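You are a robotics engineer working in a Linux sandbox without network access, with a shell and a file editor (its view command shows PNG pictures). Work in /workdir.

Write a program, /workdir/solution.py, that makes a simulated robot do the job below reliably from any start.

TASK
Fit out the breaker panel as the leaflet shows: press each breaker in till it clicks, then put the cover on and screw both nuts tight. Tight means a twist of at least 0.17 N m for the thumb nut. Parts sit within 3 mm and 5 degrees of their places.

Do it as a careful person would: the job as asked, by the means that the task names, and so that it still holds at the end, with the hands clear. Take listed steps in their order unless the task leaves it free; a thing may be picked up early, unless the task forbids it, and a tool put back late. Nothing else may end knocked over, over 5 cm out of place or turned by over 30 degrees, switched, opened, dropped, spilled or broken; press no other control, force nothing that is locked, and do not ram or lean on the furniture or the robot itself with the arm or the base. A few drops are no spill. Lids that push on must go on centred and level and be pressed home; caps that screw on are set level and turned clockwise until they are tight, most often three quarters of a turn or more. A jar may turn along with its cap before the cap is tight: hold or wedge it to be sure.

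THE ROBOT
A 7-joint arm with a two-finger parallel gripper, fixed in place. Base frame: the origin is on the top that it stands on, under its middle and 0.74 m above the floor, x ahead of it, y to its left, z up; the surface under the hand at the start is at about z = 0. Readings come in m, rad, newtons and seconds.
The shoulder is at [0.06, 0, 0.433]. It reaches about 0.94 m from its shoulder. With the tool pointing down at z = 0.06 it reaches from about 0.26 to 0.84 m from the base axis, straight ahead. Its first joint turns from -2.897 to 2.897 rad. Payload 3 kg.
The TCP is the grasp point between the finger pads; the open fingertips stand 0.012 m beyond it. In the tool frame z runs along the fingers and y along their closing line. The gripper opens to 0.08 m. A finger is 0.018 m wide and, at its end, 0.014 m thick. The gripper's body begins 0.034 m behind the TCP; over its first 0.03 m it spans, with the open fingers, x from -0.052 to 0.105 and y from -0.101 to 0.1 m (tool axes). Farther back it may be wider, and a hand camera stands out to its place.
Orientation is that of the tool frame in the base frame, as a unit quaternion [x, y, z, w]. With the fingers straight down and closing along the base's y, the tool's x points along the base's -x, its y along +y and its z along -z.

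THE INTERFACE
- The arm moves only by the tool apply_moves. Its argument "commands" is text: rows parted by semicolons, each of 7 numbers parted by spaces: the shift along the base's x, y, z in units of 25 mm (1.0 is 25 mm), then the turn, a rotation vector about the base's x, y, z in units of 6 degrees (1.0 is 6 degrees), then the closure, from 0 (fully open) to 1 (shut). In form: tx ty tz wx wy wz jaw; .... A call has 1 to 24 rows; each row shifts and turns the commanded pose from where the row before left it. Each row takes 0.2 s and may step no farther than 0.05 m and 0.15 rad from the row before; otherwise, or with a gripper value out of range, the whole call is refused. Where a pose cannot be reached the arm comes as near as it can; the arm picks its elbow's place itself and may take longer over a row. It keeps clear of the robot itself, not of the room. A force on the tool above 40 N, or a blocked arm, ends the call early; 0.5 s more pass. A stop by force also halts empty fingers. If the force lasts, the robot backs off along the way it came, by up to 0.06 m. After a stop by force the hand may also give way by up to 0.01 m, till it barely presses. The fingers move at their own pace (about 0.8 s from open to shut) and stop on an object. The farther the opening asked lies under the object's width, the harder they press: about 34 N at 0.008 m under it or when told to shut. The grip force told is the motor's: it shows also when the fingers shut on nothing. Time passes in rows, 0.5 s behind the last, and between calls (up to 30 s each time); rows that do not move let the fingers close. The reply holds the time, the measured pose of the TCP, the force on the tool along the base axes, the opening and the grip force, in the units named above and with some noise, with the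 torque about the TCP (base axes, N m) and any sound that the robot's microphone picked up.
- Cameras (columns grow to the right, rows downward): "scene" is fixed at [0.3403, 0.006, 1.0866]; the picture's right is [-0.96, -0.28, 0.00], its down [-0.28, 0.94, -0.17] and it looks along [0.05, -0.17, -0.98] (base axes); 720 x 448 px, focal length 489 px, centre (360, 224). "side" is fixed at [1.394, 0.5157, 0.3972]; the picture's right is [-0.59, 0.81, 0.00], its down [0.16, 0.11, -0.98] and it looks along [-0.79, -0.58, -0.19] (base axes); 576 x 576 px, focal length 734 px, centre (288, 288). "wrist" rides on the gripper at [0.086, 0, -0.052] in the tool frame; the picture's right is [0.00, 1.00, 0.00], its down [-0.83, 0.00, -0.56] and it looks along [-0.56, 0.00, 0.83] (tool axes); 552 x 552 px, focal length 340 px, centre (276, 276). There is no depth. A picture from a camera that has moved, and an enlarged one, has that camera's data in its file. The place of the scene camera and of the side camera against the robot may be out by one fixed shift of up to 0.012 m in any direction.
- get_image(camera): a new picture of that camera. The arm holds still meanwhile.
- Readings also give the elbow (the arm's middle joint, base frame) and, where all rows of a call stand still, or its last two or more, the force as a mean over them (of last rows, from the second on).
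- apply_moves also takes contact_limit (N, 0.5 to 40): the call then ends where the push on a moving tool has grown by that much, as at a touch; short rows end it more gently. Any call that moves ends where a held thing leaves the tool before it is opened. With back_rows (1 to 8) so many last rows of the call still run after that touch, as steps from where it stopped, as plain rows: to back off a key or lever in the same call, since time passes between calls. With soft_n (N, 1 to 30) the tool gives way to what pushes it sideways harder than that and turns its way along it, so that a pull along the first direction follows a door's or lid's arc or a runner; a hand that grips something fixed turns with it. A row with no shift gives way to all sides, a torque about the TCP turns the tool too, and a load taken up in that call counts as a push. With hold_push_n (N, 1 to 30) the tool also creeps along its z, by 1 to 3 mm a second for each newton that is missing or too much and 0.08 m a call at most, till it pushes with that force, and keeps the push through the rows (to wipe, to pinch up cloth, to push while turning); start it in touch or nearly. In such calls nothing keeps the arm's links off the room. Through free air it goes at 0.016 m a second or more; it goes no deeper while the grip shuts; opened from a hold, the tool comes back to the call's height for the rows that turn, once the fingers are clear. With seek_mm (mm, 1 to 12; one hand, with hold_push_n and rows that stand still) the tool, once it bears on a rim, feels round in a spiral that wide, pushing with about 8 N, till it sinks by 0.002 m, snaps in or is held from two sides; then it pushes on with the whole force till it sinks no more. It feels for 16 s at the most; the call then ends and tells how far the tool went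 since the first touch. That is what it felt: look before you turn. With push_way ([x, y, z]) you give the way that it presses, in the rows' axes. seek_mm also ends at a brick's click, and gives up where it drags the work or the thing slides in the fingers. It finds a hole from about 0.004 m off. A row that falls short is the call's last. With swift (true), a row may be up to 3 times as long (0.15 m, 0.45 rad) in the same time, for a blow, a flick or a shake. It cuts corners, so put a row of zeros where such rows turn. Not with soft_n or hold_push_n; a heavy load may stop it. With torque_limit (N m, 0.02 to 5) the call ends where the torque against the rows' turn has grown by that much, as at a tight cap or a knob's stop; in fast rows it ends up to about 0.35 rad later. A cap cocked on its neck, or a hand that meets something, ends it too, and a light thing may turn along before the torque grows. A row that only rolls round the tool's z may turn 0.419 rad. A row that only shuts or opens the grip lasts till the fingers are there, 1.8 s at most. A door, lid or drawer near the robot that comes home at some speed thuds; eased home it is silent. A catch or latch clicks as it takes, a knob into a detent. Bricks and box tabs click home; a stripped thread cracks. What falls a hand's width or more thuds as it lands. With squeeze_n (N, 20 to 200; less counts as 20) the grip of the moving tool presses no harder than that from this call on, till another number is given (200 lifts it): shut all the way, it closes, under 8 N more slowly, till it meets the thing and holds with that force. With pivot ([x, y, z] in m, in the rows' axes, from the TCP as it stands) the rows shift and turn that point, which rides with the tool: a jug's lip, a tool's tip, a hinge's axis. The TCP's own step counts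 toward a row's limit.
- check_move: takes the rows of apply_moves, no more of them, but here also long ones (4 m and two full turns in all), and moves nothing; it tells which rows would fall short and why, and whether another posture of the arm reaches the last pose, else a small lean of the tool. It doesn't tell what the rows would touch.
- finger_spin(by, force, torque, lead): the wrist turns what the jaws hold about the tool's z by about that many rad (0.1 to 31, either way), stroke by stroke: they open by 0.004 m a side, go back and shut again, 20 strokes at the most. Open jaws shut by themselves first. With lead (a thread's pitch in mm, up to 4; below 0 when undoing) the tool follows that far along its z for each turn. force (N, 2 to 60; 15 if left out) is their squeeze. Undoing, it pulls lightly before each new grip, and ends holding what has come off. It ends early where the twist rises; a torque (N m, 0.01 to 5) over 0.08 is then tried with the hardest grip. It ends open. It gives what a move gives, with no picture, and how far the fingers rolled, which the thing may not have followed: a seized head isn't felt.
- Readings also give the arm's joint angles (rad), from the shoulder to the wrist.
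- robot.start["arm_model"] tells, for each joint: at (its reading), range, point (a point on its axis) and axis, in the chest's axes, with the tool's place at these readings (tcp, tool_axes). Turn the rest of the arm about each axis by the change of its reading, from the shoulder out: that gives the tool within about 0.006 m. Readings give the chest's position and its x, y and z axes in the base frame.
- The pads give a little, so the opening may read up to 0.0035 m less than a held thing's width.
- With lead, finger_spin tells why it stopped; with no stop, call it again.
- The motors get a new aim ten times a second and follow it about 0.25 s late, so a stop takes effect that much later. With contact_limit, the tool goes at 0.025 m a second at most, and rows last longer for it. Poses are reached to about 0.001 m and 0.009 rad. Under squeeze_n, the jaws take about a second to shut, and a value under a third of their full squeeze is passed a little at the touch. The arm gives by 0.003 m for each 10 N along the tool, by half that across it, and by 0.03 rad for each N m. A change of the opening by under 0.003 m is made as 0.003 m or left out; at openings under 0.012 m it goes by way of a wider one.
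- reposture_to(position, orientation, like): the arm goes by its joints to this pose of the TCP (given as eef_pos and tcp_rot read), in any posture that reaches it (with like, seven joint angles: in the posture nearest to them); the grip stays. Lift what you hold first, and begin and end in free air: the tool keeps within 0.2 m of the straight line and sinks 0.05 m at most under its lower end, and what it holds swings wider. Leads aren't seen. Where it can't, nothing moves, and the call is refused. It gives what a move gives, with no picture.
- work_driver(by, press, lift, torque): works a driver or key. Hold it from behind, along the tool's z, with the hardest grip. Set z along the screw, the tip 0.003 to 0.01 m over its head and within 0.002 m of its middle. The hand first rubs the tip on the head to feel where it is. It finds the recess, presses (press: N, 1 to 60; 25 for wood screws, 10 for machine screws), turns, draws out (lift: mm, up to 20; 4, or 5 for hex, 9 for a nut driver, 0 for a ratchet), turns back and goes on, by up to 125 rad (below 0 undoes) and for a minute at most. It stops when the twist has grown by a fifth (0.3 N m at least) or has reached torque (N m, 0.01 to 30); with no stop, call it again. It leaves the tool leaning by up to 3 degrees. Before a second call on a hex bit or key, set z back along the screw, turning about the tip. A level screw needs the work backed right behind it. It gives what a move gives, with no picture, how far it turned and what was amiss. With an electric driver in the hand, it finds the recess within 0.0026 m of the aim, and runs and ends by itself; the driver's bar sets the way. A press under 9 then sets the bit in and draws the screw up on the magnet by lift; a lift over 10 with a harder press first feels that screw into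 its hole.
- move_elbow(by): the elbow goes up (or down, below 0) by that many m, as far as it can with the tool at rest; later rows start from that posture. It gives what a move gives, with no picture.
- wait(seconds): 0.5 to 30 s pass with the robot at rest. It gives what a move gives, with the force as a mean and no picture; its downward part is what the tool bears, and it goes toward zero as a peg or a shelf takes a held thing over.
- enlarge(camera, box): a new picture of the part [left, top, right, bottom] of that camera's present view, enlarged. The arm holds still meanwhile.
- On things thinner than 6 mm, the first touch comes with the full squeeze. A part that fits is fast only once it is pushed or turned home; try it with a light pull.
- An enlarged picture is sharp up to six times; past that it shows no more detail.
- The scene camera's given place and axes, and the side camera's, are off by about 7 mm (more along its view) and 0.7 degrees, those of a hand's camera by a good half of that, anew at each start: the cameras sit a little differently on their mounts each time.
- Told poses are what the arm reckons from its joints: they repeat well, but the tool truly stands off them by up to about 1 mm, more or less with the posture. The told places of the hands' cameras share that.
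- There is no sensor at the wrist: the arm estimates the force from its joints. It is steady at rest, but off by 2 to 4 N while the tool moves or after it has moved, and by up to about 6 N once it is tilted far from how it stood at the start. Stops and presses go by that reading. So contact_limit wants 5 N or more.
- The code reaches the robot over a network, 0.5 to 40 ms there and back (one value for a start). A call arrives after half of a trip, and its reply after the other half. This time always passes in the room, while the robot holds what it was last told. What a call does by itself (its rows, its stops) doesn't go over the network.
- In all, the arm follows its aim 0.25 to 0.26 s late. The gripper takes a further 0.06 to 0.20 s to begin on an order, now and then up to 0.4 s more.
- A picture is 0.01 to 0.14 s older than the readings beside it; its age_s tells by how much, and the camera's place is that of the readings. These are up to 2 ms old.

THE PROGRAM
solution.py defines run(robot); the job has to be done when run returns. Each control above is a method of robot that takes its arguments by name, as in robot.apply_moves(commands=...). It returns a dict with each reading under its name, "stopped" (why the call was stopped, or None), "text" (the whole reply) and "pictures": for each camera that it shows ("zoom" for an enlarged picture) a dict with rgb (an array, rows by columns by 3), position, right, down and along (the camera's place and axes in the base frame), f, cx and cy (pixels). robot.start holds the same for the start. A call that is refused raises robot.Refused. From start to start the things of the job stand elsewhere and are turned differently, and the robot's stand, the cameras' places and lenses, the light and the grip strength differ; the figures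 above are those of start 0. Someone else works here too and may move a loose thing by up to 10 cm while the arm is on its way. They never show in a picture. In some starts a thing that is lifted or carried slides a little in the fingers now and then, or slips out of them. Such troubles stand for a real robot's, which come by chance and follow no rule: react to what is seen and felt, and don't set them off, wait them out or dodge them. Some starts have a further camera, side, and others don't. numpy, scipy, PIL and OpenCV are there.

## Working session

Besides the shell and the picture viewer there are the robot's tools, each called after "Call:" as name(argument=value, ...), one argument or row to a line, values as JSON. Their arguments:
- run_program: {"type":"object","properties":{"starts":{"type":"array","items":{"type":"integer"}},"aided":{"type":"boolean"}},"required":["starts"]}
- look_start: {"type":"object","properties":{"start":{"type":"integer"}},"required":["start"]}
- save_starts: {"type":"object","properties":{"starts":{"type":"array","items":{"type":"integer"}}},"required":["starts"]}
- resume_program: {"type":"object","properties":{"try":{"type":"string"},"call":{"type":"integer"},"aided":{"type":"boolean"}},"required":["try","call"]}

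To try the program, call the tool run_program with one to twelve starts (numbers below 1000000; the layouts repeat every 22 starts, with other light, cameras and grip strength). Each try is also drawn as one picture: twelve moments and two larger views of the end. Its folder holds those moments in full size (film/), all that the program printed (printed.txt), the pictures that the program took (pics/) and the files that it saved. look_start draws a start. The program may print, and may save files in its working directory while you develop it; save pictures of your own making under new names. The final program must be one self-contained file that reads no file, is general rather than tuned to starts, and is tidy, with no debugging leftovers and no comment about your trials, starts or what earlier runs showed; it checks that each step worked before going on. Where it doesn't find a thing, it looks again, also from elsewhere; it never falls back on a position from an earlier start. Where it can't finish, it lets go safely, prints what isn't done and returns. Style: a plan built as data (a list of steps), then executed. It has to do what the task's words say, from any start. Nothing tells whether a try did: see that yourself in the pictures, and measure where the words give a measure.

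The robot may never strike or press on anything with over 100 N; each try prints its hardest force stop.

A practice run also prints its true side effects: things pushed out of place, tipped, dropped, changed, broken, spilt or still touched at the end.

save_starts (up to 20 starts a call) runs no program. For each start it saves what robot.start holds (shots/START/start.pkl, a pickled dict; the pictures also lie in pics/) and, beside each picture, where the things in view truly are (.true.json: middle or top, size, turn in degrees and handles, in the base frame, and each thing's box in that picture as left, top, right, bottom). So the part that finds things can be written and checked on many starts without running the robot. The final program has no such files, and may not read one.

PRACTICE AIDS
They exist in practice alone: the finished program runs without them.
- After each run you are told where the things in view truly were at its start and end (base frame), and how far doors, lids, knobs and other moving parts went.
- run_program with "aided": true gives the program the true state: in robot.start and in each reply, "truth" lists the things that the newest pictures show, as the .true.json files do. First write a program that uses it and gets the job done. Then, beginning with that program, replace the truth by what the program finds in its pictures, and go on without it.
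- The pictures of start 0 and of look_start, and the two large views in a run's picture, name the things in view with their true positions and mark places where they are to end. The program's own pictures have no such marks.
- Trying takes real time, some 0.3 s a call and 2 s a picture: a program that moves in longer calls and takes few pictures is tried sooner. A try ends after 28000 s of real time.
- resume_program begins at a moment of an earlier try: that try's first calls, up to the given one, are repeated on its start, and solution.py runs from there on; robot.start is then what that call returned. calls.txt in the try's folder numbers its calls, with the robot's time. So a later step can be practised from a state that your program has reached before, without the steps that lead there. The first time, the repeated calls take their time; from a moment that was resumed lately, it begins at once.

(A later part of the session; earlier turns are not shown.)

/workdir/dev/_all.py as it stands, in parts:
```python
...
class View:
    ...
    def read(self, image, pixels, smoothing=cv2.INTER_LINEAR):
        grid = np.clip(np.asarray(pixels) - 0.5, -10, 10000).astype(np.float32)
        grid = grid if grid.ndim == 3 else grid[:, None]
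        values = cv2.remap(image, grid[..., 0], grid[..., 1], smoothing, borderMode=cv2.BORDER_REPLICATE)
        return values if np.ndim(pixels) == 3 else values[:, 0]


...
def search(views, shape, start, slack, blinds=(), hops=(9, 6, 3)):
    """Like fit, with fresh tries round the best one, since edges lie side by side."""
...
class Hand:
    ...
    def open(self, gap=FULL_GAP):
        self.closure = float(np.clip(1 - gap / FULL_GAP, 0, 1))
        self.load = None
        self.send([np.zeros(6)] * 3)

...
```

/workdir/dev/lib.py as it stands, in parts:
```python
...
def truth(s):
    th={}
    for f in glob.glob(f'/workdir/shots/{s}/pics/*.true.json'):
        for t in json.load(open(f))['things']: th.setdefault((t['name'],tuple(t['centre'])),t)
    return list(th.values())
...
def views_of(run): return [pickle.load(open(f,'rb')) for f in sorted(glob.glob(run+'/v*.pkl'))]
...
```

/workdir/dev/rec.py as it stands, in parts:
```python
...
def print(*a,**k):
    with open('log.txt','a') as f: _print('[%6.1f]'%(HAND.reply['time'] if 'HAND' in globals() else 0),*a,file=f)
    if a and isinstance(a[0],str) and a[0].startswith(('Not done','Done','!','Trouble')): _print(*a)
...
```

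```bash
cd /workdir; grep -v "finger_spin\|^\[ *[0-9.]*\]   panel" runs/025_start11/log.txt | cut -c1-200 | tail -150 | head -120
```

```text
[ 480.6]   hover v 70 True 0.752 [-0.39  0.47 -0.16 -0.12 -0.02 -0.02]
[ 487.3]   shut 0.065 37.3 [ 1.4  1.6 -1.9] [ 1.2   0.14 -0.36 -0.03 -0.24 -0.08]
[ 489.4]   in hand v 71 0.853 373 [-2.05 -0.3   0.1  -0.39  0.28  0.01] gap 0.065 [ 0.   0.7 -4.3]
[ 491.9]   in hand v 72 0.875 373 [ 0.02 -0.01  0.   -0.03  0.03  0.03] gap 0.065 [ 1.  -0.4 -3.3]
[ 496.1]    [apply_moves t=497.9] stopped in row 6: the force on the tool changed by as much as was asked; the commanded pose now lies on the row's line, as far along as the tool got STOPPED [1.5, 1.8
[ 499.0]   put [ 0.3707 -0.1664 -0.1608] [ 1.6  2.1 -2.8]
[ 503.2]   stands v 73 True 0.783 [-0.47  0.64  0.74 -0.1  -0.01 -0.03]
[ 503.2] pick yellow w 0.044 lean 30.008 cost 1.29 play 0.014 roll 0.0 at [0.0408 0.4748 0.0257]
[ 514.0]   hover v 74 True 0.651 [ 0.24  0.16 -0.14  0.14 -0.02 -0.02]
[ 520.8]   shut 0.044 36.9 [ 1.7 -1.3  3.4] [ 0.64  0.95 -0.61 -0.08  0.37 -0.07]
[ 522.9]   in hand v 75 0.987 159 [-1.1  -0.31  0.89  0.37 -0.18  0.23] gap 0.044 [ 0.2  0.8 -5.2]
[ 527.1]    [reposture_to t=528.7] stopped: the held thing left the tool; the commanded pose is now the measured one STOPPED [0.8, 2.0, -2.1]
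[ 529.9] Trouble with the yellow breaker in slots 6 and 7: the yellow part has fallen.
[ 539.0] grips for seat [np.float64(0.71), np.float64(0.75)] 2
[ 539.0] pick yellow w 0.044 lean 29.998 cost 1.29 play 0.014 roll 0.0 at [0.0103 0.4855 0.0255]
[ 551.9]   hover v 80 True 0.66 [-0.24  0.49 -0.15  0.13 -0.   -0.03]
[ 558.6]   shut 0.044 36.9 [-0.3  0.2  0.7] [-0.    0.18  0.88  0.18  0.03  0.08]
[ 560.8]   slid? 0.806 0.994 [-0.19 -0.27 -0.8  -0.14 -0.23  0.1 ]
[ 560.8]   in hand v 81 0.994 165 [-0.19 -0.27 -0.8  -0.14 -0.23  0.1 ] gap 0.044 [-1.3 -0.6 -4.6]
[ 568.8]   in hand v 82 1.0 165 [-0.03  0.04 -0.02  0.01  0.23  0.06] gap 0.044 [-2.8  1.6 -1.4]
[ 572.9]    [apply_moves t=574.7] stopped in row 6: the force on the tool changed by as much as was asked; the commanded pose now lies on the row's line, as far along as the tool got STOPPED [-2.1, 0.
[ 575.8]   put [ 0.6997  0.8639 -0.3847] [-2.3  0.9 -0.1]
[ 580.0]   stands v 83 True 0.746 [-0.62 -0.61 -0.61  0.02 -0.04  0.09]
[ 580.0] pick yellow w 0.044 lean 0.041 cost 0.71 play 0.014 roll 0.0 at [0.0407 0.4911 0.0376]
[ 585.6]   hover v 84 True 0.747 [ 0.18 -0.32 -0.2  -0.02  0.   -0.09]
[ 592.2]   shut 0.044 37.3 [-0.4  0.3 -1.6] [ 0.7   0.06 -1.02  0.45 -0.03  0.  ]
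[ 594.3]   in hand v 85 0.796 332 [-0.71 -0.26  0.74 -0.44 -0.08  0.08] gap 0.044 [ 1.2  1.3 -6. ]
[ 599.0] Refused [ 1.799  0.105 -0.513  2.358 -1.216  0.021  1.857] [ 1.578   0.2515 -0.6684  2.4388 -1.8176 -0.2111  1.6642] [0.261  0.427  0.2364] [0.04 0.04]
[ 603.8]   went [ 1.536  0.225 -0.632  2.501 -1.602 -0.183  1.429] [ 0.44 -0.96  0.38  0.21 -0.14  0.06]
[ 605.8]   slid? 0.249 0.845 [ 0.29  0.02  4.38  0.43  8.69 -0.09]
[ 605.8]   in hand v 86 0.845 343 [ 0.29  0.02  4.38  0.43  8.69 -0.09] gap 0.044 [ 0.8  2.2 -3.3]
[ 611.7]   in hand v 87 0.784 342 [-0.06  0.   -0.    0.06  0.13  0.04] gap 0.044 [ 0.7  1.7 -1.5]
[ 614.2]    [apply_moves t=615.9] stopped in row 6: the force on the tool changed by as much as was asked; the commanded pose now lies on the row's line, as far along as the tool got STOPPED [0.8, 2.0
[ 617.0]   touch 1.359 [ 0.8  2.8 -2.2]
[ 618.9]    [apply_moves t=619.8] heard: snap  [1.7, 0.8, 8.3]
[ 619.8]   pressed True 0.359 [1.7 0.8 8.3]
[ 626.2] after yellow v 88 0.868 294 [ 0.13 -0.78  0.46 -0.2   0.04  0.16]
[ 626.2] grips for seat [np.float64(0.86), np.float64(0.98)] 2
[ 626.2] pick blue w 0.065 lean 15.144 cost 0.993 play 0.014 roll 0.0 at [0.2596 0.4793 0.0127]
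[ 639.6]   hover v 89 True 0.733 [ 0.18 -0.04  0.69 -0.15  0.01  0.03]
[ 647.3]   shut 0.065 37.8 [ 1.1 -1.2 -0.3] [ 0.18 -0.17  1.24 -0.27 -0.2   0.05]
[ 649.5]   in hand v 90 0.898 300 [-0.34 -0.23 -1.53  0.48  0.21  0.39] gap 0.065 [-0.9  1.9 -3. ]
[ 650.6]   in hand v 91 0.938 301 [ 0.   -0.02 -0.01 -0.   -0.02 -0.01] gap 0.065 [ 0.9  1.2 -3. ]
[ 654.8]    [apply_moves t=657.0] stopped in row 6: the force on the tool changed by as much as was asked; the commanded pose now lies on the row's line, as far along as the tool got STOPPED [-0.7, 1.
[ 658.2]   put [ 0.1157  0.5738 -0.2423] [-0.9  2.  -1.5]
[ 662.4]   stands v 92 True 0.722 [-0.45 -0.49  0.36  0.28 -0.01 -0.01]
[ 662.4] pick blue w 0.044 lean 30.01 cost 1.385 play 0.014 roll 0.0 at [0.2058 0.5204 0.0128]
[ 671.2]   hover v 93 True 0.641 [ 0.42 -0.28 -0.33  0.12 -0.01 -0.  ]
[ 677.6]   shut 0.044 36.8 [-0.8 -1.1 -0.3] [-1.07 -0.91  0.35  0.29 -0.27 -0.1 ]
[ 679.8]   in hand v 94 0.93 185 [ 0.13 -0.28  0.21 -0.14  0.18 -0.05] gap 0.044 [ 0.4 -0.1 -2.2]
[ 681.8]    [reposture_to t=683.5] heard: thud | stopped: the held thing left the tool; the commanded pose is now the measured one STOPPED [1.4, 1.8, -2.7]
[ 684.6] Trouble with the blue breaker in slot 8: the blue part has fallen.
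[ 687.4] grips for seat [np.float64(0.86), np.float64(0.98)] 2
[ 687.4] pick blue w 0.065 lean 15.009 cost 0.992 play 0.014 roll 0.0 at [0.1198 0.4037 0.0128]
[ 695.4]   hover v 97 True 0.864 [ 0.59 -0.09  0.44 -0.03  0.01 -0.  ]
[ 702.1]   shut 0.064 37.4 [-0.6  3.1  1.2] [ 0.05 -0.1  -0.82  0.09 -0.35  0.03]
[ 704.2]   in hand v 98 0.901 383 [-0.71 -0.23  1.24 -0.25  0.62  0.19] gap 0.064 [ 0.9 -0.1 -3.4]
[ 705.4]   in hand v 99 0.92 383 [-0.01  0.02  0.    0.    0.03  0.  ] gap 0.064 [ 1.3  0.1 -3.2]
[ 709.5]    [apply_moves t=711.2] stopped in row 6: the force on the tool changed by as much as was asked; the commanded pose now lies on the row's line, as far along as the tool got STOPPED [-0.2, 1.
[ 712.4]   put [-0.1566 -0.0029 -0.3989] [-0.3  1.2 -0.7]
[ 716.6]   stands v 100 True 0.851 [ 0.05  0.33  0.2   0.01  0.   -0.01]
[ 716.6] pick blue w 0.044 lean 29.997 cost 1.385 play 0.014 roll 0.0 at [0.0858 0.4295 0.0133]
[ 727.3]   hover v 101 True 0.699 [-0.27 -0.24 -0.62  0.03  0.04 -0.  ]
[ 733.7]   shut 0.044 37.2 [1.3 1.  0.7] [-0.13 -0.51 -0.45  0.37  0.25  0.03]
[ 735.9]   in hand v 102 0.928 188 [ 1.17  0.17 -0.88 -0.17  1.08  0.13] gap 0.044 [ 0.5  1.2 -3.1]
[ 742.0]   in hand v 103 0.953 186 [ 2.47  0.54 -2.29  0.23 -0.35  0.22] gap 0.044 [ 0.8  0.8 -4.7]
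[ 746.1]    [apply_moves t=747.3] stopped in row 3: the force on the tool changed by as much as was asked; the commanded pose now lies on the row's line, as far along as the tool got STOPPED [-0.1, 0.
[ 748.5]   put [-0.9072  0.2364  5.0875] [-0.2  0.7 -2.3]
[ 752.7]   stands v 104 True 0.583 [ 0.4  -1.31 -0.64  0.01  0.04  0.28]
[ 752.7] pick blue w 0.044 lean 0.04 cost 0.864 play 0.014 roll 0.0 at [0.1293 0.5508 0.0373]
[ 758.4]   hover v 105 True 0.653 [-0.37  0.7  -0.23  0.02  0.04  0.1 ]
[ 765.2]   shut 0.044 37.1 [ 0.1  1.1 -0.7] [-1.08 -0.67  0.91 -0.01 -0.04 -0.35]
[ 767.3]   in hand v 106 0.896 297 [ 1.31 -0.17 -1.09 -0.06 -0.18  0.11] gap 0.044 [-0.3  0.9 -4.1]
[ 769.9] Refused [ 1.431  0.473 -0.3    2.292 -0.904  0.105  1.295] [ 1.4092  0.3547 -0.5984  2.4201 -1.8249 -0.1886  1.5058] [0.3057 0.3878 0.1924] [0.04 0.04]
[ 769.9]    [apply_moves t=773.7] heard: thud | stopped in row 17: the held thing left the tool; the commanded pose is now the measured one STOPPED [1.0, 0.4, -0.9]
[ 774.8] Trouble with the blue breaker in slot 8: the blue part has fallen.
[ 780.0] grips for seat [np.float64(0.86), np.float64(0.98)] 2
[ 780.0] pick blue w 0.065 lean 0.313 cost 0.851 play 0.014 roll 0.0 at [0.3112 0.4277 0.0148]
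[ 797.2]   hover v 109 True 0.718 [-1.33 -0.58 -0.23  0.41 -0.04  0.06]
[ 804.0]   shut 0.065 36.8 [ 0.4  1.3 -1.8] [ 0.08 -0.72 -0.1   0.11 -0.   -0.16]
[ 806.1]   in hand v 110 0.735 323 [-0.6  -0.19  1.98  0.08 -2.11 -0.12] gap 0.065 [ 2.2  1.  -5.2]
[ 809.4]   in hand v 111 0.908 321 [-0.24 -0.06  0.27  0.1  -0.21  0.05] gap 0.065 [ 1.   1.7 -2. ]
[ 813.7]    [apply_moves t=815.5] stopped in row 6: the force on the tool changed by as much as was asked; the commanded pose now lies on the row's line, as far along as the tool got STOPPED [1.2, 1.3
[ 816.6]   put [-0.2755 -0.5722 -0.2951] [ 0.9  2.6 -3. ]
[ 820.9]   stands v 112 True 0.8 [ 0.11  0.29  0.18 -0.12 -0.   -0.01]
[ 820.9] pick blue w 0.044 lean 29.996 cost 1.397 play 0.014 roll 0.0 at [0.0855 0.4292 0.0131]
[ 829.2]   hover v 113 True 0.686 [ 0.4  -0.26 -0.24 -0.01 -0.   -0.03]
[ 837.2]   shut 0.044 36.5 [-0.4  0.5 -0.9] [-0.06 -0.09  0.87  0.23  0.05  0.37]
[ 839.3]   slid? 0.737 0.894 [ 0.27 -0.52 -1.67  0.18  0.4  -0.24]
[ 839.3]   in hand v 114 0.894 183 [ 0.27 -0.52 -1.67  0.18  0.4  -0.24] gap 0.044 [ 1.1 -0.4 -3.1]
[ 846.6]   in hand v 115 0.968 186 [ 1.09 -0.51 -0.93 -0.44 -0.05 -0.14] gap 0.044 [-1.2  0.4 -3.8]
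[ 850.8]    [apply_moves t=852.2] stopped in row 4: the force on the tool changed by as much as was asked; the commanded pose now lies on the row's line, as far along as the tool got STOPPED [-1.4, 2.
[ 853.3]   put [-0.5719 -0.1307  2.4192] [-1.2  2.2 -0.5]
[ 857.5]   stands v 116 True 0.678 [-0.01 -1.06 -0.78 -0.04 -0.04  0.03]
[ 857.5] pick blue w 0.044 lean 0.054 cost 0.864 play 0.014 roll 0.0 at [0.0845 0.4291 0.0372]
[ 863.1]   hover v 117 True 0.705 [-0.04 -0.17 -0.42 -0.01  0.05  0.04]
[ 870.5]   shut 0.044 36.5 [0.5 2.5 0.9] [-0.88 -0.18  0.17 -0.16 -0.14  0.33]
[ 870.5]    [apply_moves t=872.4] stopped in row 8: the held thing left the tool; the commanded pose is now the measured one STOPPED [-0.9, -0.2, -1.6]
[ 873.5] Trouble with the blue breaker in slot 8: the blue part has fallen.
[ 879.1] grips for seat [np.float64(0.86), np.float64(0.98)] 2
[ 879.1] pick blue w 0.065 lean 0.031 cost 0.905 play 0.014 roll 0.0 at [0.1041 0.3986 0.0134]
[ 888.1]   hover v 120 True 0.678 [ 0.59 -0.25  0.04 -0.08  0.03 -0.08]
[ 894.7]   shut 0.065 37.1 [-1.1  1.4  0. ] [-0.54 -0.1   0.02  0.21  0.27 -0.26]
[ 896.8]   in hand v 121 0.906 322 [-0.53 -0.21  0.08 -0.16 -0.51  0.05] gap 0.065 [ 1.5  1.8 -2.8]
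[ 898.2]   in hand v 122 0.905 322 [-0.01 -0.02  0.01 -0.14 -0.09 -0.07] gap 0.065 [ 0.7 -2.1 -3.3]
[ 899.2]    [apply_moves t=901.0] stopped in row 7: the force on the tool changed by as much as was asked; the commanded pose now lies on the row's line, as far along as the tool got STOPPED [-1.8, 0.
[ 904.5]    [apply_moves t=906.5] stopped in row 7: the force on the tool changed by as much as was asked; the commanded pose now lies on the row's line, as far along as the tool got STOPPED [1.8, 2.0
[ 907.7]   put [-0.2915  0.717  -0.3136] [ 1.7  2.2 -1.1]
[ 911.9]   stands v 123 True 0.717 [ 0.21  0.14 -0.41  0.03  0.02 -0.08]
[ 911.9] pick blue w 0.044 lean 30.018 cost 1.386 play 0.014 roll 0.0 at [0.0401 0.4599 0.013 ]
[ 924.1]   hover v 124 True 0.566 [-0.11  0.19 -0.88  0.02  0.02 -0.04]
[ 930.5]   shut 0.044 36.5 [ 0.8  1.5 -0.1] [-0.51  0.41 -0.3  -0.05 -0.5  -0.07]
[ 932.6]   in hand v 125 0.957 186 [ 0.22 -0.27  0.51 -0.07  0.29 -0.22] gap 0.044 [ 0.2  1.5 -4.3]
[ 938.6]   in hand v 126 0.925 186 [ 0.33 -0.07 -0.29  0.13  0.02 -0.05] gap 0.044 [-1.3 -0.6 -3.2]
[ 942.8]    [apply_moves t=944.5] stopped in row 6: the force on the tool changed by as much as was asked; the commanded pose now lies on the row's line, as far along as the tool got STOPPED [-1.2, 0.
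[ 945.7]   put [-0.1465  0.4666  0.3023] [-0.9  1.1 -1.2]
[ 950.1]   stands v 127 True 0.684 [ 0.14  0.23 -0.69 -0.04 -0.05 -0.01]
[ 950.1] pick blue w 0.044 lean 0.061 cost 0.864 play 0.014 roll 0.0 at [0.0857 0.4296 0.0373]
[ 955.7]   hover v 128 True 0.718 [-0.03 -0.12 -0.42 -0.03  0.05  0.05]
[ 962.6]   shut 0.044 37.4 [ 1.5  0.1 -0.9] [-0.47  0.   -0.14 -0.04  0.05 -0.22]
```

```bash
cd /workdir; cat > /tmp/drops.py <<'E'
import re,glob
for r in sorted(glob.glob('/workdir/runs/02[0-9]_start*/log.txt')):
    L=open(r).read().splitlines(); last=None; out=[]; n=0
    for l in L:
        t=float(l[1:7]) if l.startswith('[') and l[7]==']' else None
        m=re.search(r'\] pick (\w+)',l)
        if m: kind=m[1]
        if '  shut ' in l: last=t; n+=1
        m=re.search(r'\[(\w+) t=([\d.]+)\].*left the tool',l)
        if m and last: out.append('%s %.1f %s'%(kind,float(m[2])-last,m[1][:3]))
    print(r.split('/')[-2],n,out)
E
python3 /tmp/drops.py; tail -32 runs/025_start11/log.txt | cut -c1-180; ls runs/025_start11 | grep -v "^v"
```

```text
020_start10 8 []
020_start2 0 []
020_start6 10 ['red 2.4 app']
020_start7 7 ['green 11.5 app']
021_start10 19 []
021_start2 19 ['green 3.8 rep', 'blue 1.7 app', 'yellow 7.9 rep']
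021_start6 17 []
021_start7 17 ['cover 1.4 app', 'cover 1.2 app']
023_start6 1 []
024_start6 1 []
025_start0 21 []
025_start1 17 []
025_start11 27 ['red 4.1 rep', 'yellow 7.9 rep', 'blue 5.9 rep', 'blue 8.5 app', 'blue 1.9 app', 'cover 6.2 rep']
025_start13 22 ['green 6.5 rep', 'green 1.5 app', 'green 3.6 rep']
025_start2 27 ['green 4.9 rep', 'green 5.2 rep', 'green 7.1 rep', 'green 5.7 rep', 'green 10.9 rep', 'yellow 4.9 rep', 'yellow 9.8 rep', 'nut 5.1 rep']
025_start7 19 ['green 4.7 rep', 'green 14.1 app', 'green 139.7 rep', 'blue 6.7 rep']
[ 964.8]   in hand v 129 0.761 292 [ 0.01 -0.28 -0.27 -0.05 -0.02  0.09] gap 0.044 [ 0.8  0.1 -4.2]
[ 972.9]   in hand v 130 0.779 292 [ 0.34  0.02 -0.35  0.07 -0.33  0.05] gap 0.044 [-0.4  0.5 -2.7]
[ 972.9]   panel 0.924 433 [-0.5  -0.44 -0.05 -0.   -0.01  0.01]
[ 979.0]   in hand v 131 0.687 292 [-0.05  0.    0.31  0.01 -0.22 -0.09] gap 0.044 [ 0.1  2.3 -1. ]
[ 979.0]   panel 0.897 365 [-0.06  0.31  0.28  0.01  0.11  0.05]
[ 981.1]    [apply_moves t=982.8] stopped in row 6: the force on the tool changed by as much as was asked; the commanded pose now lies on the row's line, as far along as the tool g
[ 984.0]   touch 1.249 [ 1.9  0.2 -2.2]
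[ 987.7]    [apply_moves t=988.7] heard: snap  [-2.2, 0.7, 24.8]
[ 988.7]   pressed True -0.051 [-2.2  0.7 24.8]
[ 994.7] after blue v 132 0.951 204 [-0.22 -0.3  -0.21  0.03  0.02  0.04]
[ 994.7] grips for seat [np.float64(0.2), np.float64(0.2), np.float64(0.25), np.float64(0.25), np.float64(0.32), np.float64(0.32)] 25
[ 994.7] pick cover w 0.012 lean 0.156 cost 1.834 play 0.014 roll 0.0 at [ 0.2607 -0.0244  0.0308]
[1003.6]   hover v 133 True 0.894 [-0.17  0.02 -0.26 -0.    0.05 -0.16]
[1010.8]   shut 0.012 37.1 [1.1 1.2 0.5] [ 0.38 -1.25  0.01  0.16 -0.44 -0.29]
[1012.9]   in hand v 134 0.879 269 [-0.17 -0.28 -0.16 -0.02  0.55  0.06] gap 0.012 [ 1.3  1.7 -4.9]
[1015.6]    [reposture_to t=1017.0] stopped: the held thing left the tool; the commanded pose is now the measured one STOPPED [1.0, -0.8, -2.2]
[1018.1] Trouble with the cover: the cover part has fallen.
[1069.9] grips for seat [np.float64(0.2), np.float64(0.2), np.float64(0.25), np.float64(0.25), np.float64(0.32), np.float64(0.32)] 25
[1127.0] Trouble with the cover: no loose cover part was found.
[1127.9] grips for seat [np.float64(0.2), np.float64(0.2), np.float64(0.25), np.float64(0.25), np.float64(0.32), np.float64(0.32)] 25
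[1181.4] Trouble with the cover: no loose cover part was found.
[1183.0] grips for seat [np.float64(0.2), np.float64(0.2), np.float64(0.25), np.float64(0.25), np.float64(0.32), np.float64(0.32)] 25
[1238.2] Trouble with the cover: no loose cover part was found.
[1239.1] grips for seat [np.float64(0.2), np.float64(0.2), np.float64(0.25), np.float64(0.25), np.float64(0.32), np.float64(0.32)] 25
[1293.0] Trouble with the cover: no loose cover part was found.
[1293.9] grips for seat [np.float64(0.2), np.float64(0.2), np.float64(0.25), np.float64(0.25), np.float64(0.32), np.float64(0.32)] 25
[1349.6] Trouble with the cover: no loose cover part was found.
[1350.5] grips for seat [np.float64(0.2), np.float64(0.2), np.float64(0.25), np.float64(0.25), np.float64(0.32), np.float64(0.32)] 25
[1404.2] Trouble with the cover: no loose cover part was found.
[1405.0] grips for seat [np.float64(0.2), np.float64(0.2), np.float64(0.25), np.float64(0.25), np.float64(0.32), np.float64(0.32)] 25
[1458.5] Trouble with the cover: no loose cover part was found.
[1460.1] Not done: the cover, the front nut, the back nut.
calls.txt
film
film.png
log.txt
pics
printed.txt
solution.py
```

```bash
cd /workdir; for s in 1 2 7 13; do echo == $s; awk '/pick cover/,/after cover/' runs/025_start$s/log.txt | grep -v "apply_moves\|grips for" | cut -c1-130 | head -24; done; echo == 0;  awk '/pick cover/,/after cover/' runs/025_start0/log.txt | grep -v "apply_moves\|grips for" | cut -c1-130 | head -24
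```

```text
== 1
[ 667.4] pick cover w 0.04 lean 10.39 cost 1.544 play 0.014 roll 0.0 at [0.3789 0.1115 0.0288]
[ 675.6]   hover v 89 True 0.94 [-0.19 -0.24  0.51  0.09 -0.06 -0.02]
[ 683.8]   shut 0.04 44.8 [ 2.4 -2.7 -0.3] [-0.68 -0.87 -0.38 -0.05  0.12 -0.02]
[ 686.6]   in hand v 90 0.979 259 [ 1.17 -0.19 -0.37  0.09 -0.1  -0.03] gap 0.04 [ 0.   0.  -1.9]
[ 688.5] Refused [ 0.148  0.482  0.396  2.414  2.07  -0.202 -2.077] [ 0.1681  0.4279  0.2951  2.3155  1.2154  0.2182 -2.249 ] [0.5
[ 695.4]   went [ 0.157  0.433  0.311  2.313  1.248  0.211 -2.278] [-0.36  0.47  0.87  0.37 -0.39  0.27]
[ 698.0]   in hand v 91 0.96 259 [-0.01 -0.07  0.05 -0.16  0.03 -0.01] gap 0.04 [ 0.3 -0.4 -2.7]
[ 698.0]   panel 0.896 229 [-0.3  -0.33 -0.12  0.04 -0.03 -0.06]
[ 700.1]   in hand v 92 0.884 259 [ 0.01  0.01  0.09 -0.05 -0.1  -0.02] gap 0.04 [ 0.4 -1.4 -1. ]
[ 700.1]   panel 0.945 15 [ 0.   -1.45  0.76  0.    0.04  0.08]
[ 704.3]   lowered 0 0 7.007 [-0.5 -1.1 -2.6]
[ 707.5]   laid 0.707 [ 0.1 -0.9 -3. ]
[ 713.5] after cover v 93 0.973 329 [-0.69  0.3   0.09  0.12 -0.02 -0.08]
== 2
[ 923.1] pick cover w 0.012 lean 0.085 cost 1.673 play 0.014 roll 0.0 at [ 0.0383 -0.2713  0.0297]
[ 936.1]   hover v 124 True 0.921 [-0.1   0.38  0.12 -0.16 -0.06  0.03]
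[ 942.7]   shut 0.012 38.4 [-3.  -0.9  0.6] [-0.2  -0.08 -0.03  0.02 -0.32 -0.01]
[ 944.8]   in hand v 125 0.967 207 [ 0.06 -0.02 -0.11 -0.06  0.19  0.04] gap 0.012 [-4. -1. -3.]
[ 949.1]   in hand v 126 0.895 207 [-0.01  0.01 -0.03  0.09  0.03  0.  ] gap 0.012 [-3.   0.1 -1.6]
[ 949.1]   panel 0.98 122 [-0.7   0.16 -0.28 -0.02 -0.01  0.04]
[ 951.0]   in hand v 127 0.969 207 [-0.01 -0.03  0.05 -0.   -0.02  0.01] gap 0.012 [-3.2 -1.7 -1.8]
[ 951.0]   panel 0.91 30 [-0.16  0.21 -0.1  -0.01  0.01  0.02]
[ 955.0]   lowered 0 0 8.162 [-1.9  0.  -2.3]
[ 958.2]   laid 0.462 [-1.3  1.5 -3.1]
[ 964.3] after cover v 128 0.961 359 [ 0.65  0.33 -0.18  0.03  0.01 -0.23]
== 7
[ 825.5] pick cover w 0.04 lean 10.058 cost 1.618 play 0.014 roll 0.0 at [ 0.1951 -0.2668  0.0293]
[ 834.7]   hover v 135 True 0.952 [-0.15 -0.04 -0.35 -0.37  0.15  0.05]
[ 841.8]   shut 0.04 40.4 [ 0.4 -1.6  0.4] [-0.93 -0.28 -0.02  0.13 -0.38  0.03]
[ 844.6]   in hand v 136 0.976 214 [ 0.52  0.27 -0.4  -0.04  0.15 -0.04] gap 0.04 [-0.4 -1.6 -4.3]
[ 845.9] Refused [-1.264  0.445 -0.012  2.541 -2.18  -0.216  0.815] [-0.9837  0.3974 -0.0238  2.573  -1.2624 -0.0249 -0.3255] [ 0.
[ 854.8]   went [-0.51   0.536 -0.457  2.3   -2.197 -0.279  0.759] [-1.2   0.75  0.5   0.06 -0.23 -0.2 ]
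[ 854.8] Refused [-0.51   0.536 -0.457  2.3   -2.197 -0.279  0.759] [-0.6727  0.3523 -0.0652  2.6024 -0.3279  0.158  -1.4745] [ 0.
[ 872.6]   went [-0.15   0.733 -0.693  2.07  -2.4   -0.555  0.724] [ 0.88 -0.23 -1.37 -0.21  0.12 -0.02]
[ 872.6] Refused [-0.15   0.733 -0.693  2.07  -2.4   -0.555  0.724] [-0.3616  0.3071 -0.1065  2.6318  0.6066  0.3408 -2.6235] [ 0.
[ 897.6]   went [-0.536  0.641 -0.138  2.08  -2.71  -0.574  0.541] [-0.    0.36  1.09  0.15 -0.11  0.07]
[ 897.6]   in hand v 137 0.916 213 [ 0.15 -0.11 -0.17 -0.05  0.08  0.25] gap 0.04 [ 1.  -2.4 -1.8]
[ 897.6]   panel 0.967 216 [-0.3  -0.18  0.02 -0.02 -0.04 -0.11]
[ 899.4]   in hand v 138 0.908 222 [ 0.02 -0.02  0.07 -0.01 -0.13  0.04] gap 0.04 [-0.8 -3.7 -1.6]
[ 899.4]   panel 0.973 21 [-0.    0.31 -0.21 -0.01 -0.02 -0.04]
[ 903.2]   lowered 0 0 7.649 [ 0.5 -3.5 -3. ]
[ 906.3]   laid 0.449 [-1.  -4.5 -3. ]
[ 911.7] after cover v 139 0.973 297 [-0.52  0.42  0.23  0.16 -0.08  0.18]
== 13
[ 781.5] pick cover w 0.04 lean 9.637 cost 1.643 play 0.014 roll 0.0 at [ 0.0607 -0.2819  0.0302]
[ 791.6]   hover v 107 True 0.945 [ 0.17 -0.03 -0.49 -0.41 -0.1  -0.04]
[ 798.5]   shut 0.04 35.8 [-2.2 -0.8 -0.3] [-0.42  0.06  0.57  0.02 -0.13  0.02]
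[ 800.6]   in hand v 108 0.938 220 [ 0.29  0.23 -0.72 -0.1  -0.13  0.12] gap 0.04 [-0.6 -0.5 -2.7]
[ 802.1] Refused [-1.56   0.429 -0.169  2.613 -2.285 -0.293  0.204] [-1.2278  0.3668 -0.1658  2.663  -1.3275 -0.0961 -0.8211] [ 0.
[ 810.2]   went [-0.972  0.468 -0.365  2.414 -2.239 -0.232  0.201] [-0.24  0.43  0.13 -0.12  0.11  0.01]
[ 810.2] Refused [-0.972  0.468 -0.365  2.414 -2.239 -0.232  0.201] [-0.8948  0.3037 -0.1619  2.7139 -0.3691  0.1024 -1.8443] [ 0.
[ 825.7]   went [-0.429  0.661 -0.719  2.227 -2.347 -0.478  0.225] [ 0.91 -0.51  0.4   0.31  0.01  0.04]
[ 825.7] Refused [-0.429  0.661 -0.719  2.227 -2.347 -0.478  0.225] [-0.5617  0.2406 -0.1581  2.7647  0.5894  0.3009 -2.8674] [ 0.
[ 849.3]   went [-0.536  0.604 -0.45   2.267 -2.466 -0.574  0.016] [-0.14 -0.2  -0.08 -0.25 -0.06 -0.16]
[ 849.3]   in hand v 109 0.863 262 [ 0.14  0.   -0.32 -0.22 -0.36  0.09] gap 0.04 [-1.5 -1.5 -2.7]
[ 849.3]   panel 0.926 220 [ 0.29 -0.08  0.2   0.   -0.04 -0.  ]
[ 851.2]   in hand v 110 0.855 263 [-0.01  0.01  0.   -0.01 -0.07 -0.02] gap 0.04 [-1.  -1.2 -0.5]
[ 851.2]   panel 1.0 19 [ 0.07  0.39 -0.15 -0.   -0.01 -0.02]
[ 855.0]   lowered 0 0 7.605 [-0.8 -1.2 -2.3]
[ 858.3]   laid -0.095 [-0.8 -3.2 -1.7]
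[ 864.3] after cover v 111 0.955 354 [ 0.18  0.41 -0.43 -0.2  -0.03 -0.2 ]
== 0
[ 665.0] pick cover w 0.04 lean 10.008 cost 1.558 play 0.014 roll 0.0 at [ 0.1162 -0.3015  0.0286]
[ 676.3]   hover v 84 True 0.945 [ 0.   -0.12  0.49 -0.05  0.03  0.07]
[ 683.0]   shut 0.04 33.7 [-4.2  1.   9.6] [ 0.53 -0.29 -0.58 -0.09  0.05  0.02]
[ 685.1]   slid? 0.764 0.944 [ 1.36  1.61 -2.55  0.47  2.21  0.35]
[ 685.1]   in hand v 85 0.944 201 [ 1.36  1.61 -2.55  0.47  2.21  0.35] gap 0.04 [-1.7  0.5 -2.2]
[ 694.2]   in hand v 86 0.895 206 [-0.63 -0.31  0.37 -0.13 -0.1  -0.02] gap 0.04 [-0.2 -1.9 -2.9]
[ 694.2]   panel 0.964 350 [-0.09  0.17 -0.39  0.1   0.06 -0.09]
[ 696.1]   in hand v 87 0.906 206 [-0.03  0.02  0.01  0.   -0.02  0.03] gap 0.04 [-0.8 -0.6 -1.1]
[ 696.1]   panel 0.892 285 [ 0.21  0.36 -0.05  0.18 -0.12 -0.02]
[ 700.4]   lowered 0 0 15.259 [-0.7  0.9 -3. ]
[ 701.5]   in hand v 88 0.889 229 [-0.02 -0.01  0.11 -0.13  0.25  0.02] gap 0.04 [ 0.1 -0.4 -3.3]
[ 701.5]   panel 0.91 226 [-0.52  0.38 -0.26  0.13 -0.01  0.01]
[ 705.2]   lowered 0 0 16.524 [-1.9  0.6 -2.2]
[ 706.4]   in hand v 89 0.941 234 [-0.01 -0.   -0.05 -0.12  0.24  0.07] gap 0.04 [-0.9  0.6 -1.8]
[ 706.4]   panel 0.874 231 [ 0.13 -0.03  0.26  0.01 -0.   -0.02]
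[ 710.2]   lowered 0 1 15.519 [-1.3  1.  -3.1]
[ 711.3]   in hand v 90 0.966 177 [ 0.   -0.09  0.   -0.07  0.13 -0.11] gap 0.04 [ 0.1  0.3 -2.6]
[ 711.3]   panel 0.896 231 [ 0.03 -0.08 -0.02 -0.06 -0.02  0.03]
[ 715.4]   lowered 1 0 15.486 [-1.   0.9 -2.4]
[ 716.5]   in hand v 91 0.939 233 [-0.01  0.07  0.02 -0.02  0.05 -0.01] gap 0.04 [-1.2 -0.2 -1.6]
[ 716.5]   panel 0.94 234 [ 0.01  0.2  -0.13  0.08 -0.01 -0.03]
[ 720.5]   lowered -1 0 15.871 [-1.1 -0.3 -2.8]
[ 721.6]   in hand v 92 0.954 177 [-0.02 -0.11 -0.01 -0.06  0.02 -0.02] gap 0.04 [-2.4 -0.7 -2.2]
[ 721.6]   panel 0.884 221 [ 0.32 -0.15 -1.18 -0.46 -0.07  0.06]
```

```bash
cd /workdir; grep -i -B1 -A1 "refus" runs/025_start7/calls.txt | cut -c1-420 | head -24; grep -c Refused runs/025_*/log.txt; awk '/pick cover/,/after cover/' runs/025_start0/log.txt | grep  "pick\|shut\|hover\|Trouble\|laid\|slid\|after\|stands\|put" | cut -c1-130 | head -44
```

```text
runs/025_start0/log.txt:4
runs/025_start1/log.txt:2
runs/025_start11/log.txt:3
runs/025_start13/log.txt:6
runs/025_start2/log.txt:4
runs/025_start7/log.txt:3
[ 665.0] pick cover w 0.04 lean 10.008 cost 1.558 play 0.014 roll 0.0 at [ 0.1162 -0.3015  0.0286]
[ 676.3]   hover v 84 True 0.945 [ 0.   -0.12  0.49 -0.05  0.03  0.07]
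[ 683.0]   shut 0.04 33.7 [-4.2  1.   9.6] [ 0.53 -0.29 -0.58 -0.09  0.05  0.02]
[ 685.1]   slid? 0.764 0.944 [ 1.36  1.61 -2.55  0.47  2.21  0.35]
[ 747.0] Trouble with the cover: the cover did not come down onto the rim.
[ 767.4]   put [-0.3748  0.3319  3.572 ] [-0.2  0.4 -2.1]
[ 771.6]   stands v 98 True 0.923 [ 1.74  2.27  0.07 -0.02  0.    0.49]
[ 771.6] pick cover w 0.04 lean 30.073 cost 2.313 play 0.014 roll 0.0 at [ 0.1135 -0.3006  0.0292]
[ 781.3]   hover v 99 True 0.907 [ 0.01 -0.33  0.23  0.08 -0.03  0.02]
[ 787.9]   shut 0.04 34.2 [-2.5 -1.1 -0.2] [ 0.42 -0.66  0.44  0.04  0.06 -0.21]
[ 807.1]   laid 4.577 [-1.3 -0.3 -4.1]
[ 817.9]   laid 4.363 [-7.3  0.8  0.2]
[ 843.4]   laid 4.659 [-1.3 -0.2 -4.2]
[ 864.8]   laid 4.32 [-0.5 -1.  -3.1]
[ 875.5]   laid 3.659 [-1.  -0.7 -1.6]
[ 877.4] Trouble with the cover: the cover did not come down onto the rim.
[ 893.7]   put [ 0.9393 -0.3839  0.5234] [-0.3  0.8 -3.1]
[ 898.1]   stands v 113 True 0.945 [-1.57 -0.9   0.03 -0.02  0.    0.19]
[ 898.1] pick cover w 0.04 lean 30.01 cost 2.282 play 0.014 roll 0.0 at [ 0.1153 -0.3016  0.0294]
[ 900.7]   hover v 114 True 0.949 [-0.29 -0.22 -0.13  0.05 -0.04  0.02]
[ 907.3]   shut 0.04 33.9 [-3.3 -0.3  5. ] [-0.48  0.06  0.    0.15 -0.22  0.15]
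[ 924.4]   laid 4.163 [-1.7 -0.9 -1.6]
[ 935.1]   laid 4.019 [-3.3  2.  -1.2]
[ 952.2]   laid 4.879 [-0.9  0.1 -2.3]
[ 967.6]   laid 4.22 [ 0.3  0.  -2.7]
[ 987.2]   laid 4.27 [-1.9  0.  -4. ]
[ 997.6]   laid 5.461 [-0.3 -1.4 -2. ]
[ 999.4] Trouble with the cover: the cover did not come down onto the rim.
[1013.6]   put [-0.9415  0.1659  0.2396] [-1.2 -0.8  1.6]
[1017.8]   stands v 128 True 0.956 [-0.31  0.4  -0.07 -0.04  0.01  0.2 ]
[1017.8] pick cover w 0.04 lean 30.003 cost 2.315 play 0.014 roll 0.0 at [ 0.1153 -0.3022  0.0292]
[1020.6]   hover v 129 True 0.909 [-0.07 -0.11 -0.06  0.02  0.01  0.02]
[1027.0]   shut 0.04 33.9 [-1.8 -0.9  0.6] [ 0.46 -0.07 -0.85 -0.04  0.11  0.04]
[1043.7]   laid 4.153 [-0.9  2.2  0.1]
[1063.3]   laid 3.894 [-1.2 -1.1 -2.5]
[1078.3]   laid 3.79 [-2.3 -1.8  1.1]
[1097.9]   laid 4.081 [-2.1 -0.5 -1.9]
[1105.0] Trouble with the cover: the cover did not come down onto the rim.
[1119.5]   put [-0.4139 -0.0704  0.6136] [-1.6 -1.2 -2.7]
[1123.5]   stands v 143 True 0.955 [-0.51  0.04  0.06 -0.01  0.01 -0.12]
[1123.5] pick cover w 0.04 lean 29.992 cost 2.313 play 0.014 roll 0.0 at [ 0.1156 -0.3027  0.0292]
[1126.2]   hover v 144 True 0.929 [ 0.01 -0.19 -0.16  0.01 -0.01 -0.  ]
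[1133.0]   shut 0.04 33.6 [-0.8 -0.8 -1. ] [-0.23 -0.29  0.37  0.16 -0.22  0.12]
[1153.7]   laid 4.382 [-1.5 -1.6 -1.9]
```

```bash
cd /workdir; python3 - <<'E'
exec(open('dev/lib.py').read())
for t in truth(0): print(t)
V=views_of('runs/025_start11')
for t in V[-1]['truth'] or []: print(t)
for v in V[134:]:
    c=[t for t in (v['truth'] or []) if 'cover' in t['name']]
    if c: print(c); break
E
cat dev/e7.py | head -40
```

```text
{'name': 'panel cover', 'centre': [0.116, -0.302, 0.03], 'size': [0.242, 0.16, 0.024], 'yaw': 111.0, 'tilt': 0, 'foot_top_z': [0.018, 0.042], 'box': [248, 0, 552, 261]}
{'name': 'red double breaker', 'centre': [0.435, -0.098, 0.025], 'size': [0.05, 0.076, 0.074], 'yaw': 114.0, 'tilt': 90, 'foot_top_z': [0.0, 0.05], 'box': [468, 351, 543, 416]}
{'name': 'green breaker', 'centre': [0.465, -0.404, 0.037], 'size': [0.025, 0.076, 0.074], 'yaw': -79.0, 'tilt': 0, 'foot_top_z': [0.0, 0.074], 'box': [274, 367, 301, 433]}
{'name': 'blue breaker', 'centre': [0.68, -0.471, 0.012], 'size': [0.025, 0.076, 0.074], 'yaw': 77.0, 'tilt': 90, 'foot_top_z': [0.0, 0.025], 'box': [221, 444, 269, 482]}
{'name': 'green breaker', 'centre': [0.687, -0.188, 0.012], 'size': [0.025, 0.076, 0.074], 'yaw': 42.0, 'tilt': 90, 'foot_top_z': [0.0, 0.025], 'box': [378, 447, 426, 482]}
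{'name': 'yellow double breaker', 'centre': [0.567, -0.052, 0.025], 'size': [0.05, 0.076, 0.074], 'yaw': 170.0, 'tilt': 90, 'foot_top_z': [0.0, 0.05], 'box': [502, 415, 535, 446]}
{'name': 'blue breaker', 'centre': [0.32, -0.094, 0.012], 'size': [0.025, 0.076, 0.074], 'yaw': -50.0, 'tilt': 90, 'foot_top_z': [0.0, 0.025], 'box': [503, 284, 552, 345]}
{'name': 'thumb nut', 'centre': [0.583, -0.321, 0.007], 'size': [0.025, 0.025, 0.014], 'yaw': 131.0, 'tilt': 0, 'foot_top_z': [0.0, 0.014], 'box': [328, 426, 343, 440]}
{'name': 'thumb nut', 'centre': [0.593, -0.146, 0.007], 'size': [0.025, 0.025, 0.014], 'yaw': 66.0, 'tilt': 0, 'foot_top_z': [0.0, 0.014]}
{'name': 'cover rest', 'centre': [0.116, -0.302, 0.009], 'size': [0.11, 0.236, 0.018], 'yaw': -159.0, 'tilt': 0, 'foot_top_z': [0.0, 0.018], 'box': [291, 73, 531, 210]}
{'name': 'blue knob', 'centre': [-0.065, -0.365, 0.019], 'size': [0.047, 0.047, 0.037], 'yaw': 0.0, 'tilt': 0, 'foot_top_z': [0.0, 0.037]}
{'name': 'blue cartridge', 'centre': [-0.065, -0.275, 0.027], 'size': [0.026, 0.02, 0.054], 'yaw': -110.0, 'tilt': 0, 'foot_top_z': [0.0, 0.054]}
{'name': 'panel leaflet', 'centre': [0.382, -0.565, 0.133], 'size': [0.42, 0.193, 0.265], 'yaw': 179.0, 'tilt': 0, 'foot_top_z': [0.0, 0.265], 'box': [0, 200, 246, 552]}
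{'name': 'red knob', 'centre': [-0.15, -0.365, 0.019], 'size': [0.047, 0.047, 0.037], 'yaw': 0.0, 'tilt': 0, 'foot_top_z': [0.0, 0.037]}
{'name': 'red cartridge', 'centre': [-0.14, -0.275, 0.027], 'size': [0.026, 0.02, 0.054], 'yaw': -160.0, 'tilt': 0, 'foot_top_z': [0.0, 0.054]}
{'name': 'bonnet nut', 'centre': [-0.065, -0.19, 0.006], 'size': [0.035, 0.035, 0.012], 'yaw': 0.0, 'tilt': 0, 'foot_top_z': [0.0, 0.012]}
{'name': 'panel cover', 'centre': [0.383, 0.124, 0.061], 'size': [0.242, 0.16, 0.024], 'yaw': -103.0, 'tilt': 39, 'foot_top_z': [0.0, 0.123]}
{'name': 'red double breaker', 'centre': [0.295, 0.326, 0.051], 'size': [0.05, 0.076, 0.074], 'yaw': -90.0, 'tilt': 0, 'foot_top_z': [0.014, 0.088]}
{'name': 'green breaker', 'centre': [0.295, 0.288, 0.051], 'size': [0.025, 0.076, 0.074], 'yaw': -90.0, 'tilt': 0, 'foot_top_z': [0.014, 0.088]}
{'name': 'blue breaker', 'centre': [0.295, 0.263, 0.051], 'size': [0.025, 0.076, 0.074], 'yaw': -90.0, 'tilt': 0, 'foot_top_z': [0.014, 0.088]}
{'name': 'green breaker', 'centre': [0.295, 0.237, 0.051], 'size': [0.025, 0.076, 0.074], 'yaw': -90.0, 'tilt': 0, 'foot_top_z': [0.014, 0.088]}
{'name': 'yellow double breaker', 'centre': [0.295, 0.199, 0.051], 'size': [0.05, 0.076, 0.074], 'yaw': -90.0, 'tilt': 0, 'foot_top_z': [0.014, 0.088]}
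{'name': 'blue breaker', 'centre': [0.295, 0.161, 0.051], 'size': [0.025, 0.076, 0.074], 'yaw': -90.0, 'tilt': 0, 'foot_top_z': [0.014, 0.088]}
{'name': 'thumb nut', 'centre': [0.394, 0.409, 0.007], 'size': [0.025, 0.025, 0.014], 'yaw': 180.0, 'tilt': 0, 'foot_top_z': [0.0, 0.014]}
{'name': 'thumb nut', 'centre': [0.409, 0.118, 0.007], 'size': [0.025, 0.025, 0.014], 'yaw': 77.0, 'tilt': 0, 'foot_top_z': [0.0, 0.014]}
[{'name': 'panel cover', 'centre': [0.383, 0.124, 0.061], 'size': [0.242, 0.16, 0.024], 'yaw': -103.0, 'tilt': 39, 'foot_top_z': [0.0, 0.123]}, {'name': 'cover rest', 'centre': [0.262, -0.025, 0.009], 'size': [0.11, 0.236, 0.018], 'yaw': -85.0, 'tilt': 0, 'foot_top_z': [0.0, 0.018]}]
RUN,S,N='021_start6',6,82
def run(robot):
    hand,bench=resumed(robot,RUN,S,N); step=PLAN[6]
    part=fetch(hand,bench,'cover',bench.panel@step.seat); first=hand.load.pose.copy(); dbg('nominal->first',mm(first@hand.load.taken.grip.pose))
    bring(hand,bench,step); hand.load.pose=first
    def est():
        v=hand.look(); out=[]
        for slack,reach in ((np.array([5*MM,1*MM,5*MM,1.5*DEG,3*DEG,1.5*DEG]),1.2*MM),(np.array([5*MM,1*MM,.1*MM,.5*DEG,.05*DEG,1.5*DEG]),1.2*MM)):
            f=fit([v.within(hand.pose)],COVER,first,slack,(),reach); out+=[round(float(f.support),2),mm(inverse(first)@f.pose)]
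        dbg('   est',_count[0],*out)
    est()
    seat=bench.panel@step.seat
    for x,y,a in [(0,0,0)]*3+[(1,0,0),(2,0,0),(-1,0,0),(-2,0,0),(0,1,0),(0,2,0),(0,-1,0),(0,-2,0),(1.5,0,0),(-1.5,0,0),(0,1.5,0),(0,-1.5,0),(0,0,.6),(0,0,-.6),(0,0,0)]:
        tool=seat@flat(x*MM,y*MM,a*DEG)@inverse(first)
        hand.move(shift(z=17*MM)@tool); p0=mm(inverse(seat)@hand.pose@first)
        s=hand.move(shift(z=8*MM)@tool,1*MM,contact_limit=5)
        dbg('try',x,y,a,'STOP' if s else 'pass',p0[[0,1,5]],mm(inverse(seat)@hand.pose@first),hand.force)
        hand.move(shift(z=10*MM)@hand.pose,3*MM); est()
```

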